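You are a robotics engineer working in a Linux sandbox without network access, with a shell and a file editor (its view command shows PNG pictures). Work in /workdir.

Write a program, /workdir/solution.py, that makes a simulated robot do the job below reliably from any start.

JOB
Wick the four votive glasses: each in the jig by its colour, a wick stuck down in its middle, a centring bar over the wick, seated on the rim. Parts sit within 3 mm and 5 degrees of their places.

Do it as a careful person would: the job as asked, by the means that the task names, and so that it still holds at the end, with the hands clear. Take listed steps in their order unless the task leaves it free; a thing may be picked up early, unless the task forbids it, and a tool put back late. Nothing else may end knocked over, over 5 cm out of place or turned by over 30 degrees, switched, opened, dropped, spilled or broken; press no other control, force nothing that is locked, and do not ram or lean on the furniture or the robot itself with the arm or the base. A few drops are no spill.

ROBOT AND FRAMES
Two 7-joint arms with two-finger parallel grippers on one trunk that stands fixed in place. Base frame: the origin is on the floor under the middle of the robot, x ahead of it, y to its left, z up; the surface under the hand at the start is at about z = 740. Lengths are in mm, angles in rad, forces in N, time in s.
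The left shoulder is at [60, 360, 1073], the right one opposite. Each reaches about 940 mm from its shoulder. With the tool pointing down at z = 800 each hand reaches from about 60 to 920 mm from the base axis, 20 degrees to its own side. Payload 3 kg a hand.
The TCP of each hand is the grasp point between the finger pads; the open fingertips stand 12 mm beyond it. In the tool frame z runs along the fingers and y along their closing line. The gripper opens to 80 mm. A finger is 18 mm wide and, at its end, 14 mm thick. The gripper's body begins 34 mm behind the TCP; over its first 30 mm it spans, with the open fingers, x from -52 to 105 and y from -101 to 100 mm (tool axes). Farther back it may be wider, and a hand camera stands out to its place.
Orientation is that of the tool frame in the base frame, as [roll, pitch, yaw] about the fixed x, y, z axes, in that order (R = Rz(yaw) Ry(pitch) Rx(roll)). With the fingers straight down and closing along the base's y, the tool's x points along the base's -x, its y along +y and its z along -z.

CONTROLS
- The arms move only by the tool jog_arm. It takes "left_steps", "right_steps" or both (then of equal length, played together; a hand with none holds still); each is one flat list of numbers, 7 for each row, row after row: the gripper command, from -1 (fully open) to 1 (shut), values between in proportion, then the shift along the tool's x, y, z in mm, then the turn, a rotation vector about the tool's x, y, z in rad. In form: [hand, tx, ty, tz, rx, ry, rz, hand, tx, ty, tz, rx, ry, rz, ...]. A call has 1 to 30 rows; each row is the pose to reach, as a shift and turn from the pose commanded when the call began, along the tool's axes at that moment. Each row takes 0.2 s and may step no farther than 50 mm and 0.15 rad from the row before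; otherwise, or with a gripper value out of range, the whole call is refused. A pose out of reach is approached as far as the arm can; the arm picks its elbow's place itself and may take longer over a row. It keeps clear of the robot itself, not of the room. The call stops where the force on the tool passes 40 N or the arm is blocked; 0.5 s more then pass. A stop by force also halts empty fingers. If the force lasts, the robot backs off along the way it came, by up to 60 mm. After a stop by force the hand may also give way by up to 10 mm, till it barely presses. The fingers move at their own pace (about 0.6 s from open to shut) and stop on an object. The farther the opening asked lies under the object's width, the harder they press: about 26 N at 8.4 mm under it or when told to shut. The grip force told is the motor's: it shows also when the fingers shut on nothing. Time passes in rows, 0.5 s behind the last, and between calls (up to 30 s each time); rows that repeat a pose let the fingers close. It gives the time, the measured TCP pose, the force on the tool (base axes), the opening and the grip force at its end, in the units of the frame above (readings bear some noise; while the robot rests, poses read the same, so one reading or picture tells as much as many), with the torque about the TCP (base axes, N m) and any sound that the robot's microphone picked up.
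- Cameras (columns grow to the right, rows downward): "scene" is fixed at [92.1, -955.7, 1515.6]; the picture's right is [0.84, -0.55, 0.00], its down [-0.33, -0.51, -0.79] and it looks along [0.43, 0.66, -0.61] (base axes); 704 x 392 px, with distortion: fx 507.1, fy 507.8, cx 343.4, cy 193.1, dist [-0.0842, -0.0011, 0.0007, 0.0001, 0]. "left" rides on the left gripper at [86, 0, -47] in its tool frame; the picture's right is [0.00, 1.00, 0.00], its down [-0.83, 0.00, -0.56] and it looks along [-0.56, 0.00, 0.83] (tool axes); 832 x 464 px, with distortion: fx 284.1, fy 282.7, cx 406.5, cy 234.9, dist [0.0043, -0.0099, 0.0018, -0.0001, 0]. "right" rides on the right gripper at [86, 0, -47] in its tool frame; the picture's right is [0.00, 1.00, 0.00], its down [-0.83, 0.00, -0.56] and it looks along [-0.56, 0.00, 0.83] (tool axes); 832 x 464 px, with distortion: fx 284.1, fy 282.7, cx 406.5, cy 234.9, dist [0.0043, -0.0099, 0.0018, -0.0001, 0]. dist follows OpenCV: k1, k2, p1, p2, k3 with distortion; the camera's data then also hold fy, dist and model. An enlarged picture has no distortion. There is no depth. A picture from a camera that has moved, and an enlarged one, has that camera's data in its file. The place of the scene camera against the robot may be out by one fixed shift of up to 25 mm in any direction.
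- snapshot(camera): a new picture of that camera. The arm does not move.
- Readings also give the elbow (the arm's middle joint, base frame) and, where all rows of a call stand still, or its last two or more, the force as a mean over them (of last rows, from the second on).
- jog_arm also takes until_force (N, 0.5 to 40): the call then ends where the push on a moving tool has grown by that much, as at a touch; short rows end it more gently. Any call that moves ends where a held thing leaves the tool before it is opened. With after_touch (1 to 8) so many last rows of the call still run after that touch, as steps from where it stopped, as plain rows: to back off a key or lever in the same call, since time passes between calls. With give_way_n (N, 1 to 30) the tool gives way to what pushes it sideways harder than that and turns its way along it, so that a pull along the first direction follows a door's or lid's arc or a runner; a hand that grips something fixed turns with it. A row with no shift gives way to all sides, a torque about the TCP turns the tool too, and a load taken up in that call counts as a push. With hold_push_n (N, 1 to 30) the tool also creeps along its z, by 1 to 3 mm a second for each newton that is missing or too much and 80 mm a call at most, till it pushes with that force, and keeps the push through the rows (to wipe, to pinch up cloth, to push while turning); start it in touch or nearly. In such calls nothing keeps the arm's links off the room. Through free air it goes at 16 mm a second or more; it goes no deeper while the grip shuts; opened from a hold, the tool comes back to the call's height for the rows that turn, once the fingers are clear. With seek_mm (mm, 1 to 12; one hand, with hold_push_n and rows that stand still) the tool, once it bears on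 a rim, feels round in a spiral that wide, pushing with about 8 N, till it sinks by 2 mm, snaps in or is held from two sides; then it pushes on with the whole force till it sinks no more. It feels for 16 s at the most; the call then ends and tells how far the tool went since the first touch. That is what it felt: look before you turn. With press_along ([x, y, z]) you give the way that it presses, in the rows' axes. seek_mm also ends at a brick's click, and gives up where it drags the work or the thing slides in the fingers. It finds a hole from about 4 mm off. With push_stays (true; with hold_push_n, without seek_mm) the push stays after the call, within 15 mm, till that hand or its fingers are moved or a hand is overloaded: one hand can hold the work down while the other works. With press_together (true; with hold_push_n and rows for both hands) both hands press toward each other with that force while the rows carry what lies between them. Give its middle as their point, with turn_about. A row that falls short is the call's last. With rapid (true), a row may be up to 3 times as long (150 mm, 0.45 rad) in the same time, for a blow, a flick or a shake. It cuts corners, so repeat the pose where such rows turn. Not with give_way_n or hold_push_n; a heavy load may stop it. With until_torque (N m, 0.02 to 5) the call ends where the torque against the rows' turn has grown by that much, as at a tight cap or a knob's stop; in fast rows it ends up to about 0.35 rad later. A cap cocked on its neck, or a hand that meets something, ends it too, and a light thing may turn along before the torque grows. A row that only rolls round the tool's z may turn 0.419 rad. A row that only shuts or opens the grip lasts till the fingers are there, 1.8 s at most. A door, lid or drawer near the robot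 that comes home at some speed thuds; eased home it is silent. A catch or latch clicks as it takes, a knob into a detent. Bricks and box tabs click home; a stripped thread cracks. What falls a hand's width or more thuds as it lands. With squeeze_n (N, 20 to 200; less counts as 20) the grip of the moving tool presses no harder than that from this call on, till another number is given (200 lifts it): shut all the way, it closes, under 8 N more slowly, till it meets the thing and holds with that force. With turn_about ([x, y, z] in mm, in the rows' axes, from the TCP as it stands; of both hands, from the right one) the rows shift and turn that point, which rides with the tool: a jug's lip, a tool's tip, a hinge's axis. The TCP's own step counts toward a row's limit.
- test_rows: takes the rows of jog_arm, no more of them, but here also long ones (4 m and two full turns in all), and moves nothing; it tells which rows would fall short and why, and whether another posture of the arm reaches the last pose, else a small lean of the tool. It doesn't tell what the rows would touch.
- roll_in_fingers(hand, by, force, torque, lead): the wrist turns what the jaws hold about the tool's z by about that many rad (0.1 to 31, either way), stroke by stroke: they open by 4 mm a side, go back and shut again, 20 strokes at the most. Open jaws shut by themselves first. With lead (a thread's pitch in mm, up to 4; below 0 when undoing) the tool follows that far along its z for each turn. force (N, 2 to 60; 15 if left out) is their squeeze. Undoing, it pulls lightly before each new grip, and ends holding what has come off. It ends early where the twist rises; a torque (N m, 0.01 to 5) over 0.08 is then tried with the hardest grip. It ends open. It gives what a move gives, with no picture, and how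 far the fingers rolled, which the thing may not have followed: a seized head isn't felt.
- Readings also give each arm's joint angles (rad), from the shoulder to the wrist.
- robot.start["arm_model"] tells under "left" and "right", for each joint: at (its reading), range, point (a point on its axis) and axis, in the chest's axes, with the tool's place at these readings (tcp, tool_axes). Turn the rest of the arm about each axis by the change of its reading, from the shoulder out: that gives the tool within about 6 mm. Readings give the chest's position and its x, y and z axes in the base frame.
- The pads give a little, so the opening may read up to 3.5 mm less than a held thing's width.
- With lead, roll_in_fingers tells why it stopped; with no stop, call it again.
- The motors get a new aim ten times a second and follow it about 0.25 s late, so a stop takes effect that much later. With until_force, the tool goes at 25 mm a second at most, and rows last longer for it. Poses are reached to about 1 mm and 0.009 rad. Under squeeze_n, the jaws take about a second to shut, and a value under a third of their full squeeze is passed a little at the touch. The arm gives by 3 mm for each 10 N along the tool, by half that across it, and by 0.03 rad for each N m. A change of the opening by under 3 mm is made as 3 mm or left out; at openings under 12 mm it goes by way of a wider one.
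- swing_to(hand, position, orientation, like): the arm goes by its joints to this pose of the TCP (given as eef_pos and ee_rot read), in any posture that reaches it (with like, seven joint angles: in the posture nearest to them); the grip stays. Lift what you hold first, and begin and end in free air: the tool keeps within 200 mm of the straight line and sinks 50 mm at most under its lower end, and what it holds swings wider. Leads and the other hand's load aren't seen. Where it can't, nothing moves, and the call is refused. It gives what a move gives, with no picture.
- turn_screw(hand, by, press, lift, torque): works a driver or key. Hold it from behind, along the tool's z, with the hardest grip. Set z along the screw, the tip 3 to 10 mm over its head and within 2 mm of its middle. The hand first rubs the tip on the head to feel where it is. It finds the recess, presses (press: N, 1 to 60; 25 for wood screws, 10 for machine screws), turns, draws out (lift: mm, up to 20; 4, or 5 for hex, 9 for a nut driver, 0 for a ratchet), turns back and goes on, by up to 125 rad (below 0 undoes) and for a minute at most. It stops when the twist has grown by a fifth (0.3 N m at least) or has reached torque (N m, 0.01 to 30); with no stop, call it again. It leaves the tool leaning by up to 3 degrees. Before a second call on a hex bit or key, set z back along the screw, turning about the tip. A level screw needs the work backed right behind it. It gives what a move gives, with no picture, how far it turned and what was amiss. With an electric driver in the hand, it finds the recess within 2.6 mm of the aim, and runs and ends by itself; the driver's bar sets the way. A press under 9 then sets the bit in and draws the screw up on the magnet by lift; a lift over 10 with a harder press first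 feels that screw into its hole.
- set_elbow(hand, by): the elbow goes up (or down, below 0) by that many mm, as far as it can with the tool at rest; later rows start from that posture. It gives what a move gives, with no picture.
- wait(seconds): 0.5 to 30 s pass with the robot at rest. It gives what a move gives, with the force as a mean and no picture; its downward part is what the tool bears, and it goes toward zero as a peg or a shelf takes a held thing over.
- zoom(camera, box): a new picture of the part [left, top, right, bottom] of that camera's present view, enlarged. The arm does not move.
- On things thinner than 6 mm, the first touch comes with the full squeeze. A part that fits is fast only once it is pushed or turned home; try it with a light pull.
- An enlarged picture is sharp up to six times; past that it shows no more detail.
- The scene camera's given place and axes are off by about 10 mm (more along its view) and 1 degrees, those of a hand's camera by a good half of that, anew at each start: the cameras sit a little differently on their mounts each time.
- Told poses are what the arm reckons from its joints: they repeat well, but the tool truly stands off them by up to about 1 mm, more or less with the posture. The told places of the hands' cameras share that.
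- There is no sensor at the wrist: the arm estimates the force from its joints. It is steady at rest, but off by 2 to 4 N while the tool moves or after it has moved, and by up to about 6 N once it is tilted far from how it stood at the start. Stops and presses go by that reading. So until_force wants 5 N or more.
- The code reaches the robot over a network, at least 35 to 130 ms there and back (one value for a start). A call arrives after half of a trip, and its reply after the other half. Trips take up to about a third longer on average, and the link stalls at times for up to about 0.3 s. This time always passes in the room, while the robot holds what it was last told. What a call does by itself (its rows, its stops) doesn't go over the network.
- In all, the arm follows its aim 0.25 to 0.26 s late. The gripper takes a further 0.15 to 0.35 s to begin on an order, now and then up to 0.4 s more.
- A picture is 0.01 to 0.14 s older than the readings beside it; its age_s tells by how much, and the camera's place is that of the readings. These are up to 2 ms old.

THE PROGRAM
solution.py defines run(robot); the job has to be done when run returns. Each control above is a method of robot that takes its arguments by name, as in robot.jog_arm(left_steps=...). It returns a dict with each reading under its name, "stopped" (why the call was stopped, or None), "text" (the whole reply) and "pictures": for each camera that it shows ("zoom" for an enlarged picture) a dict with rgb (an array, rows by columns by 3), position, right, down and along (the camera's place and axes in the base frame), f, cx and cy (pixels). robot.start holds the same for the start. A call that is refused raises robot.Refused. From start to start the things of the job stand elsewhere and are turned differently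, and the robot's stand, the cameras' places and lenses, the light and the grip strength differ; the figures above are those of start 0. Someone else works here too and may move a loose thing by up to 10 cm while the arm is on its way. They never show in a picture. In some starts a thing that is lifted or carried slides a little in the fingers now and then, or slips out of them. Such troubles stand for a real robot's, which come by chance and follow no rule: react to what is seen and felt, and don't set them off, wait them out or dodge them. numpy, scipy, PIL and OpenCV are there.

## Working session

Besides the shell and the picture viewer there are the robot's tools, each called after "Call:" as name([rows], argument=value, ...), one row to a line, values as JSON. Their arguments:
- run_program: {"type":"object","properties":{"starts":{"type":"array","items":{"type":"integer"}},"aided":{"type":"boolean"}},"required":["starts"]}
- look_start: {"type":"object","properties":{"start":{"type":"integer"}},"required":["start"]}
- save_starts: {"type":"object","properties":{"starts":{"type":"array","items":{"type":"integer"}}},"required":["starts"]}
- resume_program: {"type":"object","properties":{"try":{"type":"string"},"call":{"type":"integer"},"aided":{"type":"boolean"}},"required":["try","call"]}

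Start 0 reads:
time_s: 0.0
left_eef_pos: [550.6, 186.9, 1058.6]
left_ee_rot: [-3.141, 0.0, 3.142]
left_contact_force: [0.0, 0.0, 0.0]
left_ft_torque: [0.0, 0.0, 0.0]
left_gripper_width: 80.1
left_gripper_force: 0.1
left_joint angles: [0.246, -0.068, 0.091, 2.183, 0.007, 1.026, 0.333]
left_elbow: [117.2, 338.1, 1393.9]
right_eef_pos: [498.1, -183.0, 1026.5]
right_ee_rot: [-3.141, 0.0, -3.141]
right_contact_force: [0.0, 0.0, 0.0]
right_ft_torque: [0.0, 0.0, 0.0]
right_gripper_width: 80.1
right_gripper_force: 0.0
right_joint angles: [0.283, -0.171, 0.098, 2.384, 0.021, 0.927, 0.368]
right_elbow: [83.9, -345.0, 1397.9]
chest position: [-0.0, 0.0, 1073.1]
chest axes: [[1.0, 0.0, 0.0], [0.0, 1.0, 0.0], [0.0, 0.0, 1.0]]
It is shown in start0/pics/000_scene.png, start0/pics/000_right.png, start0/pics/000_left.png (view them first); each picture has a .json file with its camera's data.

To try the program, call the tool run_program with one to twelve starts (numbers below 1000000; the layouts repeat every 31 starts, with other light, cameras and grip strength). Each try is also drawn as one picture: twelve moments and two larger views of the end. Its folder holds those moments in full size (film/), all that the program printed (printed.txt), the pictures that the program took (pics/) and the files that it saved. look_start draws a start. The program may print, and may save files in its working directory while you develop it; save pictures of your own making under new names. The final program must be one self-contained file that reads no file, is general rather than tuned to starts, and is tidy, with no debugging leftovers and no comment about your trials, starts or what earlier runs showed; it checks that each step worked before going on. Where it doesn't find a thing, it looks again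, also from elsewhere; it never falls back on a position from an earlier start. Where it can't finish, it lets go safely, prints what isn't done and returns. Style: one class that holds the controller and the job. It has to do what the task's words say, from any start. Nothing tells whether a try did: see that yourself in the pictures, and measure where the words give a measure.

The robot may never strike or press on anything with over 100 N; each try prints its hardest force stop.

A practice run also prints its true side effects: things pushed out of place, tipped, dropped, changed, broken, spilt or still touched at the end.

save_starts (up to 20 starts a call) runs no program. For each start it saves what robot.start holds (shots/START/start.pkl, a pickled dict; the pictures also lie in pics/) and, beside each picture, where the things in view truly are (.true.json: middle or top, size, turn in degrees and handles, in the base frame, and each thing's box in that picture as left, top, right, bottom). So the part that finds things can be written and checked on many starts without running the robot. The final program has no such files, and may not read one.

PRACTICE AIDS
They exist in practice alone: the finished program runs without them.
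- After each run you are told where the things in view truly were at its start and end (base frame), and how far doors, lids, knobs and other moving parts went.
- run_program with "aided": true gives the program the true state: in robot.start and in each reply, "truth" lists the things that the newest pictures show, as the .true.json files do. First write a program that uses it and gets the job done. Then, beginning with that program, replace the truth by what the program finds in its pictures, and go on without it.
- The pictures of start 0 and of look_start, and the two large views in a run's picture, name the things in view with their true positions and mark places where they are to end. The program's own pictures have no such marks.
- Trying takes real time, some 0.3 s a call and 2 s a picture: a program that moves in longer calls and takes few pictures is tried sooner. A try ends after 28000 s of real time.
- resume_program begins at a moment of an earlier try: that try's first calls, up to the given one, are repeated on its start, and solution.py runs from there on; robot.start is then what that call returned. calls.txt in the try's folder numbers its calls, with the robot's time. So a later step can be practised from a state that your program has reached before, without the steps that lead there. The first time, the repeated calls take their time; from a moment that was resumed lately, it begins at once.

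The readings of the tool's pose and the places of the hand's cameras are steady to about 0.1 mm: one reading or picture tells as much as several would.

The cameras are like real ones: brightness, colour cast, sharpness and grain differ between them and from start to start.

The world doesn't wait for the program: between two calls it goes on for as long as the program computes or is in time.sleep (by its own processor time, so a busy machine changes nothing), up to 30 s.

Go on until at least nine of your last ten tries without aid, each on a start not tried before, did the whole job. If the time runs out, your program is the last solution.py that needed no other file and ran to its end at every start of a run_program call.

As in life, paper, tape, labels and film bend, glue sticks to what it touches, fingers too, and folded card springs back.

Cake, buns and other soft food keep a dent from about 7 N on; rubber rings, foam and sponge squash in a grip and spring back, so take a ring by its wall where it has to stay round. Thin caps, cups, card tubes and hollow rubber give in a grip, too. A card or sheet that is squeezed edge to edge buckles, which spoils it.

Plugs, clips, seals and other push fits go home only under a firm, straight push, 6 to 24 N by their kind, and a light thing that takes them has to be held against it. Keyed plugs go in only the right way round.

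```bash
cd /workdir; ls -laR . | head -50; cat start0/pics/*.json
```

```text
.:
total 16
drwxr-xr-x  4 agent agent 4096 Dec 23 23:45 .
drwxr-xr-x 22 root  root  4096 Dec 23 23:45 ..
drwxr-xr-x  2 agent agent 4096 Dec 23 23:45 pics
drwxr-xr-x  3 agent agent 4096 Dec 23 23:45 start0

./pics:
total 8
drwxr-xr-x 2 agent agent 4096 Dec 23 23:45 .
drwxr-xr-x 4 agent agent 4096 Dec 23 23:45 ..

./start0:
total 12
drwxr-xr-x 3 agent agent 4096 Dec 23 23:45 .
drwxr-xr-x 4 agent agent 4096 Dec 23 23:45 ..
drwxr-xr-x 2 agent agent 4096 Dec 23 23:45 pics

./start0/pics:
total 1260
drwxr-xr-x 2 agent agent   4096 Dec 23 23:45 .
drwxr-xr-x 3 agent agent   4096 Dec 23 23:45 ..
-rw-r--r-- 1 agent agent    273 Jan  1  1970 000_left.json
-rw-r--r-- 1 agent agent 485253 Jan  1  1970 000_left.png
-rw-r--r-- 1 agent agent    275 Jan  1  1970 000_right.json
-rw-r--r-- 1 agent agent 405293 Jan  1  1970 000_right.png
-rw-r--r-- 1 agent agent    274 Jan  1  1970 000_scene.json
-rw-r--r-- 1 agent agent 372837 Jan  1  1970 000_scene.png
{"position": [464.2, 185.8, 1106.1], "right": [0.0015, 1.0, -0.0005], "down": [0.8271, -0.0009, 0.5621], "along": [0.5621, -0.0013, -0.8271], "f": 284.1, "cx": 406.5, "cy": 234.9, "fy": 282.7, "dist": [0.0043, -0.0099, 0.0018, -0.0001, 0], "model": "radial", "age_s": 0.05}{"position": [412.1, -184.6, 1074.4], "right": [0.0009, 1.0, -0.0002], "down": [0.8269, -0.0005, 0.5624], "along": [0.5624, -0.0007, -0.8269], "f": 284.1, "cx": 406.5, "cy": 234.9, "fy": 282.7, "dist": [0.0043, -0.0099, 0.0018, -0.0001, 0], "model": "radial", "age_s": 0.022}{"position": [92.1, -955.7, 1515.6], "right": [0.8385, -0.545, 0.0], "down": [-0.3347, -0.5149, -0.7892], "along": [0.4301, 0.6617, -0.6142], "f": 507.1, "cx": 343.4, "cy": 193.1, "fy": 507.8, "dist": [-0.0842, -0.0011, 0.0007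, 0.0001, 0], "model": "radial", "age_s": 0.105}
```

View /workdir/start0/pics/000_scene.png

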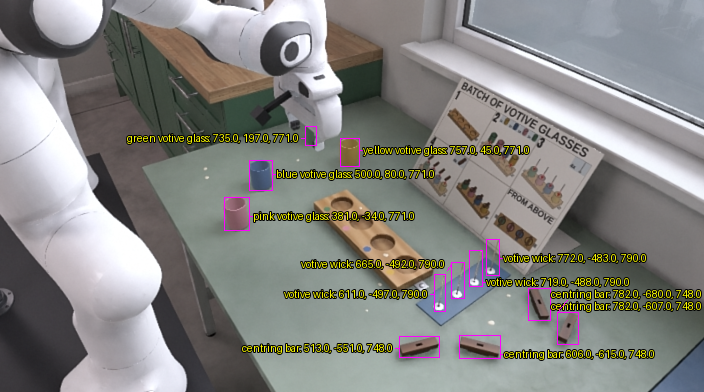

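View /workdir/start0/pics/000_right.png

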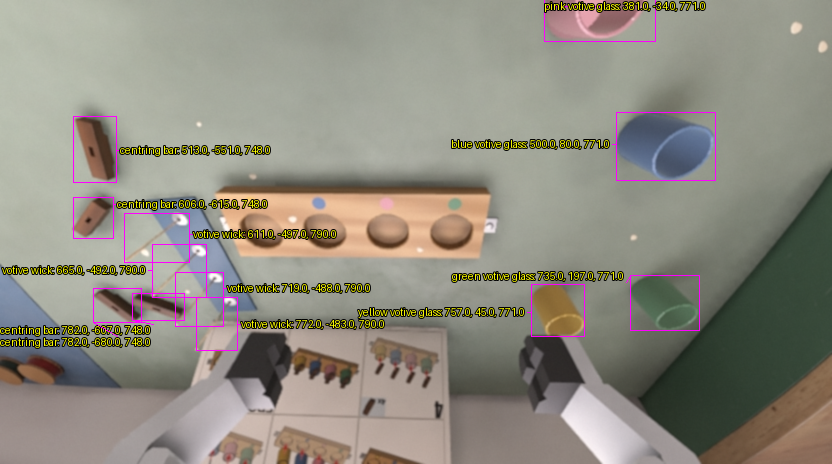

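View /workdir/start0/pics/000_left.png

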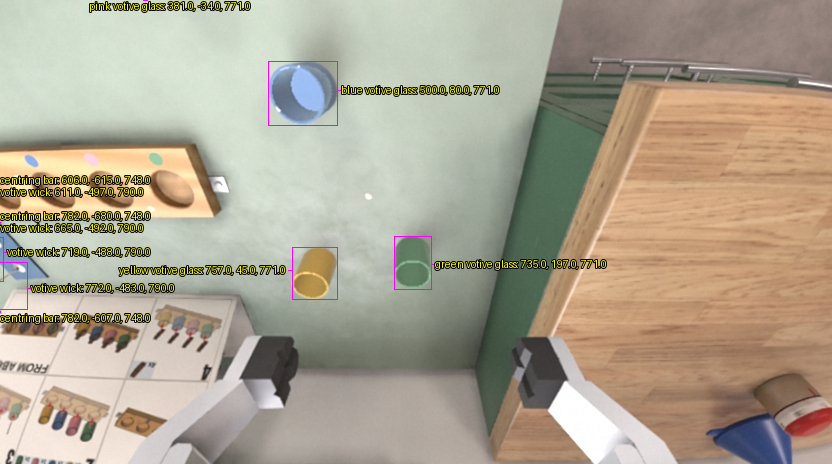

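Call:
save_starts(starts=[0,1,2,3,4,5,6,7,8,9,10,11,12,13,14,15,16,17,18,19])

```text
shots/0: start.pkl, pics/000_scene.true.json, pics/000_right.true.json, pics/000_left.true.json
shots/1: start.pkl, pics/000_scene.true.json, pics/000_right.true.json, pics/000_left.true.json
shots/2: start.pkl, pics/000_scene.true.json, pics/000_right.true.json, pics/000_left.true.json
shots/3: start.pkl, pics/000_scene.true.json, pics/000_right.true.json, pics/000_left.true.json
shots/4: start.pkl, pics/000_scene.true.json, pics/000_right.true.json, pics/000_left.true.json
shots/5: start.pkl, pics/000_scene.true.json, pics/000_right.true.json, pics/000_left.true.json
shots/6: start.pkl, pics/000_scene.true.json, pics/000_right.true.json, pics/000_left.true.json
shots/7: start.pkl, pics/000_scene.true.json, pics/000_right.true.json, pics/000_left.true.json
shots/8: start.pkl, pics/000_scene.true.json, pics/000_right.true.json, pics/000_left.true.json
shots/9: start.pkl, pics/000_scene.true.json, pics/000_right.true.json, pics/000_left.true.json
shots/10: start.pkl, pics/000_scene.true.json, pics/000_right.true.json, pics/000_left.true.json
shots/11: start.pkl, pics/000_scene.true.json, pics/000_right.true.json, pics/000_left.true.json
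shots/12: start.pkl, pics/000_scene.true.json, pics/000_right.true.json, pics/000_left.true.json
shots/13: start.pkl, pics/000_scene.true.json, pics/000_right.true.json, pics/000_left.true.json
shots/14: start.pkl, pics/000_scene.true.json, pics/000_right.true.json, pics/000_left.true.json
shots/15: start.pkl, pics/000_scene.true.json, pics/000_right.true.json, pics/000_left.true.json
shots/16: start.pkl, pics/000_scene.true.json, pics/000_right.true.json, pics/000_left.true.json
shots/17: start.pkl, pics/000_scene.true.json, pics/000_right.true.json, pics/000_left.true.json
shots/18: start.pkl, pics/000_scene.true.json, pics/000_right.true.json, pics/000_left.true.json
shots/19: start.pkl, pics/000_scene.true.json, pics/000_right.true.json, pics/000_left.true.json
```

```bash
cd /workdir; nproc; free -g; python3 -c "import cv2,scipy,numpy,sys;print(cv2.__version__,scipy.__version__,numpy.__version__,sys.version)"; pip list 2>/dev/null
```

```text
2
               total        used        free      shared  buff/cache   available
Mem:               3           0           3           0           0           3
Swap:              0           0           0
4.12.0 1.16.1 2.3.5 3.13.15 (main, Aug  5 2026, 12:25:43) [GCC 15.3.0]
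```

Call:
save_starts(starts=[20,21,22,23,24,25,26,27,28,29,30])

```text
shots/20: start.pkl, pics/000_scene.true.json, pics/000_right.true.json, pics/000_left.true.json
shots/21: start.pkl, pics/000_scene.true.json, pics/000_right.true.json, pics/000_left.true.json
shots/22: start.pkl, pics/000_scene.true.json, pics/000_right.true.json, pics/000_left.true.json
shots/23: start.pkl, pics/000_scene.true.json, pics/000_right.true.json, pics/000_left.true.json
shots/24: start.pkl, pics/000_scene.true.json, pics/000_right.true.json, pics/000_left.true.json
shots/25: start.pkl, pics/000_scene.true.json, pics/000_right.true.json, pics/000_left.true.json
shots/26: start.pkl, pics/000_scene.true.json, pics/000_right.true.json, pics/000_left.true.json
shots/27: start.pkl, pics/000_scene.true.json, pics/000_right.true.json, pics/000_left.true.json
shots/28: start.pkl, pics/000_scene.true.json, pics/000_right.true.json, pics/000_left.true.json
shots/29: start.pkl, pics/000_scene.true.json, pics/000_right.true.json, pics/000_left.true.json
shots/30: start.pkl, pics/000_scene.true.json, pics/000_right.true.json, pics/000_left.true.json
```

```bash
cd /workdir; ls -R shots/0; cat shots/0/pics/*.true.json; python3 -c "
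import pickle
d=pickle.load(open('shots/0/start.pkl','rb'))
for k,v in d.items():
    if k=='pictures':
        for c,p in v.items(): print(c,{a:(b if a!='rgb' else (b.shape,b.dtype)) for a,b in p.items()})
    else: print(k,repr(v))
"
```

```text
shots/0:
pics
start.pkl

shots/0/pics:
000_left.json
000_left.png
000_left.true.json
000_right.json
000_right.png
000_right.true.json
000_scene.json
000_scene.png
000_scene.true.json
{"time_s": 0.0, "things": [{"name": "green votive glass", "centre": [735.0, 197.0, 771.0], "size": [54.0, 54.0, 62.0], "yaw": 124.0, "tilt": 0, "foot_top_z": [740.0, 802.0], "box": [394, 236, 431, 289]}, {"name": "votive wick", "centre": [611.0, -497.0, 790.0], "size": [20.0, 20.0, 92.0], "yaw": -85.0, "tilt": 0, "foot_top_z": [744.0, 836.0], "box": [-84, 177, -45, 209]}, {"name": "centring bar", "centre": [513.0, -551.0, 748.0], "size": [72.0, 18.0, 16.0], "yaw": 163.0, "tilt": 0, "foot_top_z": [740.0, 756.0]}, {"name": "pink votive glass", "centre": [381.0, -34.0, 771.0], "size": [54.0, 54.0, 62.0], "yaw": 179.0, "tilt": 0, "foot_top_z": [740.0, 802.0], "box": [89, -77, 206, -6]}, {"name": "votive wick", "centre": [665.0, -492.0, 790.0], "size": [20.0, 20.0, 92.0], "yaw": -85.0, "tilt": 0, "foot_top_z": [744.0, 836.0], "box": [-81, 209, -21, 250]}, {"name": "centring bar", "centre": [606.0, -615.0, 748.0], "size": [72.0, 18.0, 16.0], "yaw": 128.0, "tilt": 0, "foot_top_z": [740.0, 756.0], "box": [-84, 174, -80, 202]}, {"name": "blue votive glass", "centre": [500.0, 80.0, 771.0], "size": [54.0, 54.0, 62.0], "yaw": 16.0, "tilt": 0, "foot_top_z": [740.0, 802.0], "box": [268, 61, 337, 125]}, {"name": "votive wick", "centre": [719.0, -488.0, 790.0], "size": [20.0, 20.0, 92.0], "yaw": -85.0, "tilt": 0, "foot_top_z": [744.0, 836.0], "box": [-62, 237, 3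, 281]}, {"name": "centring bar", "centre": [782.0, -607.0, 748.0], "size": [72.0, 18.0, 16.0], "yaw": -122.0, "tilt": 0, "foot_top_z": [740.0, 756.0], "box": [-57, 259, -12, 286]}, {"name": "yellow votive glass", "centre": [757.0, 45.0, 771.0], "size": [54.0, 54.0, 62.0], "yaw": 43.0, "tilt": 0, "foot_top_z": [740.0, 802.0], "box": [292, 247, 337, 299]}, {"name": "votive wick", "centre": [772.0, -483.0, 790.0], "size": [20.0, 20.0, 92.0], "yaw": -85.0, "tilt": 0, "foot_top_z": [744.0, 836.0], "box": [-38, 262, 27, 309]}, {"name": "centring bar", "centre": [782.0, -680.0, 748.0], "size": [72.0, 18.0, 16.0], "yaw": -159.0, "tilt": 0, "foot_top_z": [740.0, 756.0], "box": [-77, 254, -41, 289]}]}{"time_s": 0.0, "things": [{"name": "green votive glass", "centre": [735.0, 197.0, 771.0], "size": [54.0, 54.0, 62.0], "yaw": 124.0, "tilt": 0, "foot_top_z": [740.0, 802.0], "box": [630, 275, 699, 330]}, {"name": "votive wick", "centre": [611.0, -497.0, 790.0], "size": [20.0, 20.0, 92.0], "yaw": -85.0, "tilt": 0, "foot_top_z": [744.0, 836.0], "box": [124, 213, 189, 262]}, {"name": "centring bar", "centre": [513.0, -551.0, 748.0], "size": [72.0, 18.0, 16.0], "yaw": 163.0, "tilt": 0, "foot_top_z": [740.0, 756.0], "box": [73, 116, 116, 182]}, {"name": "pink votive glass", "centre": [381.0, -34.0, 771.0], "size": [54.0, 54.0, 62.0], "yaw": 179.0, "tilt": 0, "foot_top_z": [740.0, 802.0], "box": [544, -56, 655, 41]}, {"name": "votive wick", "centre": [665.0, -492.0, 790.0], "size": [20.0, 20.0, 92.0], "yaw": -85.0, "tilt": 0, "foot_top_z": [744.0, 836.0], "box": [152, 244, 206, 297]}, {"name": "centring bar", "centre": [606.0, -615.0, 748.0], "size": [72.0, 18.0, 16.0], "yaw": 128.0, "tilt": 0, "foot_top_z": [740.0, 756.0], "box": [73, 197, 113, 238]}, {"name": "blue votive glass", "centre":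 [500.0, 80.0, 771.0], "size": [54.0, 54.0, 62.0], "yaw": 16.0, "tilt": 0, "foot_top_z": [740.0, 802.0], "box": [616, 112, 715, 180]}, {"name": "votive wick", "centre": [719.0, -488.0, 790.0], "size": [20.0, 20.0, 92.0], "yaw": -85.0, "tilt": 0, "foot_top_z": [744.0, 836.0], "box": [175, 272, 223, 326]}, {"name": "centring bar", "centre": [782.0, -607.0, 748.0], "size": [72.0, 18.0, 16.0], "yaw": -122.0, "tilt": 0, "foot_top_z": [740.0, 756.0], "box": [132, 293, 184, 320]}, {"name": "yellow votive glass", "centre": [757.0, 45.0, 771.0], "size": [54.0, 54.0, 62.0], "yaw": 43.0, "tilt": 0, "foot_top_z": [740.0, 802.0], "box": [531, 284, 584, 336]}, {"name": "votive wick", "centre": [772.0, -483.0, 790.0], "size": [20.0, 20.0, 92.0], "yaw": -85.0, "tilt": 0, "foot_top_z": [744.0, 836.0], "box": [196, 297, 237, 350]}, {"name": "centring bar", "centre": [782.0, -680.0, 748.0], "size": [72.0, 18.0, 16.0], "yaw": -159.0, "tilt": 0, "foot_top_z": [740.0, 756.0], "box": [93, 288, 141, 322]}]}{"time_s": 0.0, "things": [{"name": "green votive glass", "centre": [735.0, 197.0, 771.0], "size": [54.0, 54.0, 62.0], "yaw": 124.0, "tilt": 0, "foot_top_z": [740.0, 802.0], "box": [305, 126, 316, 145]}, {"name": "votive wick", "centre": [611.0, -497.0, 790.0], "size": [20.0, 20.0, 92.0], "yaw": -85.0, "tilt": 0, "foot_top_z": [744.0, 836.0], "box": [434, 274, 445, 311]}, {"name": "centring bar", "centre": [513.0, -551.0, 748.0], "size": [72.0, 18.0, 16.0], "yaw": 163.0, "tilt": 0, "foot_top_z": [740.0, 756.0], "box": [399, 336, 439, 357]}, {"name": "pink votive glass", "centre": [381.0, -34.0, 771.0], "size": [54.0, 54.0, 62.0], "yaw": 179.0, "tilt": 0, "foot_top_z": [740.0, 802.0], "box": [224, 197, 249, 230]}, {"name": "votive wick", "centre": [665.0, -492.0, 790.0], "size": [20.0, 20.0, 92.0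], "yaw": -85.0, "tilt": 0, "foot_top_z": [744.0, 836.0], "box": [451, 262, 464, 298]}, {"name": "centring bar", "centre": [606.0, -615.0, 748.0], "size": [72.0, 18.0, 16.0], "yaw": 128.0, "tilt": 0, "foot_top_z": [740.0, 756.0], "box": [459, 335, 500, 358]}, {"name": "blue votive glass", "centre": [500.0, 80.0, 771.0], "size": [54.0, 54.0, 62.0], "yaw": 16.0, "tilt": 0, "foot_top_z": [740.0, 802.0], "box": [249, 160, 272, 190]}, {"name": "votive wick", "centre": [719.0, -488.0, 790.0], "size": [20.0, 20.0, 92.0], "yaw": -85.0, "tilt": 0, "foot_top_z": [744.0, 836.0], "box": [469, 250, 482, 286]}, {"name": "centring bar", "centre": [782.0, -607.0, 748.0], "size": [72.0, 18.0, 16.0], "yaw": -122.0, "tilt": 0, "foot_top_z": [740.0, 756.0], "box": [528, 288, 550, 320]}, {"name": "yellow votive glass", "centre": [757.0, 45.0, 771.0], "size": [54.0, 54.0, 62.0], "yaw": 43.0, "tilt": 0, "foot_top_z": [740.0, 802.0], "box": [340, 138, 359, 166]}, {"name": "votive wick", "centre": [772.0, -483.0, 790.0], "size": [20.0, 20.0, 92.0], "yaw": -85.0, "tilt": 0, "foot_top_z": [744.0, 836.0], "box": [486, 239, 499, 275]}, {"name": "centring bar", "centre": [782.0, -680.0, 748.0], "size": [72.0, 18.0, 16.0], "yaw": -159.0, "tilt": 0, "foot_top_z": [740.0, 756.0], "box": [557, 312, 578, 344]}]}stopped None
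text 'time_s: 0.0\nleft_eef_pos: [550.6, 186.9, 1058.6]\nleft_ee_rot: [-3.141, 0.0, 3.142]\nleft_contact_force: [0.0, 0.0, 0.0]\nleft_ft_torque: [0.0, 0.0, 0.0]\nleft_gripper_width: 80.1\nleft_gripper_force: 0.1\nleft_joint angles: [0.246, -0.068, 0.091, 2.183, 0.007, 1.026, 0.333]\nleft_elbow: [117.2, 338.1, 1393.9]\nright_eef_pos: [498.1, -183.0, 1026.5]\nright_ee_rot: [-3.141, 0.0, -3.141]\nright_contact_force: [0.0, 0.0, 0.0]\nright_ft_torque: [0.0, 0.0, 0.0]\nright_gripper_width: 80.1\nright_gripper_force: 0.0\nright_joint angles: [0.283, -0.171, 0.098, 2.384, 0.021, 0.927, 0.368]\nright_elbow: [83.9, -345.0, 1397.9]\nchest position: [-0.0, 0.0, 1073.1]\nchest axes: [[1.0, 0.0, 0.0], [0.0, 1.0, 0.0], [0.0, 0.0, 1.0]]'
time_s 0.0
left_eef_pos [550.6, 186.9, 1058.6]
left_ee_rot [-3.141, 0.0, 3.142]
left_contact_force [0.0, 0.0, 0.0]
left_ft_torque [0.0, 0.0, 0.0]
left_gripper_width 80.1
left_gripper_force 0.1
left_joint angles [0.246, -0.068, 0.091, 2.183, 0.007, 1.026, 0.333]
left_elbow [117.2, 338.1, 1393.9]
right_eef_pos [498.1, -183.0, 1026.5]
right_ee_rot [-3.141, 0.0, -3.141]
right_contact_force [0.0, 0.0, 0.0]
right_ft_torque [0.0, 0.0, 0.0]
right_gripper_width 80.1
right_gripper_force 0.0
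right_joint angles [0.283, -0.171, 0.098, 2.384, 0.021, 0.927, 0.368]
right_elbow [83.9, -345.0, 1397.9]
chest position [-0.0, 0.0, 1073.1]
chest axes [[1.0, 0.0, 0.0], [0.0, 1.0, 0.0], [0.0, 0.0, 1.0]]
scene {'position': array([  92.1, -955.7, 1515.6]), 'right': array([ 0.8385, -0.545 ,  0.    ]), 'down': array([-0.3347, -0.5149, -0.7892]), 'along': array([ 0.4301,  0.6617, -0.6142]), 'f': 507.1, 'cx': 343.4, 'cy': 193.1, 'fy': 507.8, 'dist': array([-0.0842, -0.0011,  0.0007,  0.0001,  0.    ]), 'model': 'radial', 'age_s': 0.105, 'rgb': ((392, 704, 3), dtype('uint8'))}
right {'position': array([ 412.1, -184.6, 1074.4]), 'right': array([ 9.e-04,  1.e+00, -2.e-04]), 'down': array([ 8.269e-01, -5.000e-04,  5.624e-01]), 'along': array([ 5.624e-01, -7.000e-04, -8.269e-01]), 'f': 284.1, 'cx': 406.5, 'cy': 234.9, 'fy': 282.7, 'dist': array([ 0.0043, -0.0099,  0.0018, -0.0001,  0.    ]), 'model': 'radial', 'age_s': 0.022, 'rgb': ((464, 832, 3), dtype('uint8'))}
left {'position': array([ 464.2,  185.8, 1106.1]), 'right': array([ 1.5e-03,  1.0e+00, -5.0e-04]), 'down': array([ 0.8271, -0.0009,  0.5621]), 'along': array([ 0.5621, -0.0013, -0.8271]), 'f': 284.1, 'cx': 406.5, 'cy': 234.9, 'fy': 282.7, 'dist': array([ 0.0043, -0.0099,  0.0018, -0.0001,  0.    ]), 'model': 'radial', 'age_s': 0.05, 'rgb': ((464, 832, 3), dtype('uint8'))}
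arm_model {'left': {'at': [0.24644, -0.06824, 0.09111, 2.18288, 0.00716, 1.02678, 0.33353], 'range': [[-2.86234, 2.86234], [-1.72788, 1.72788], [-2.86234, 2.86234], [0.10472, 3.03687], [-2.86234, 2.86234], [-0.57596, 3.12414], [-3.64774, 2.07694]], 'point': [[60.0, 360.0, 0.0], [60.0, 360.0, 0.0], [39.1, 365.3, 315.3], [116.8, 338.0, 320.9], [467.4, 215.8, 192.7], [467.4, 215.8, 192.7], [550.5, 187.0, 85.7]], 'axis': [[0.0, 0.0, -1.0], [0.244, 0.9698, 0.0], [0.0661, -0.0166, -0.9977], [0.331, 0.9436, 0.0062], [-0.8084, 0.2802, 0.5176], [0.3276, 0.9448, 0.0001], [0.0, -0.0001, 1.0]], 'slides': [False, False, False, False, False, False, False], 'tcp': [550.5, 187.0, -14.3], 'tool_axes': [[-1.0, 0.0001, 0.0], [0.0001, 1.0, 0.0001], [0.0, 0.0001, -1.0]]}, 'right': {'at': [0.28327, -0.17034, 0.09844, 2.38482, 0.02094, 0.92625, 0.36774], 'range': [[-2.86234, 2.86234], [-1.72788, 1.72788], [-2.86234, 2.86234], [0.10472, 3.03687], [-2.86234, 2.86234], [-0.57596, 3.12414], [-3.64774, 2.07694]], 'point': [[60.0, -360.0, 0.0], [60.0, -360.0, 0.0], [8.5, -375.0, 311.4], [84.0, -344.6, 325.3], [416.0, -214.7, 160.7], [416.0, -214.7, 160.7], [498.2, -183.1, 53.7]], 'axis': [[0.0, 0.0, 1.0], [-0.2795, 0.9601, 0.0], [-0.1628, -0.0474, 0.9855], [-0.3712, 0.9284, -0.0167], [0.746, 0.2875, -0.6006], [-0.3596, 0.9331, 0.0001], [0.0002, 0.0002, -1.0]], 'slides': [False, False, False, False, False, False, False], 'tcp': [498.2, -183.1, -46.3], 'tool_axes': [[-1.0, -0.0001, -0.0002], [-0.0001, 1.0, 0.0002], [0.0002, 0.0002, -1.0]]}}
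```

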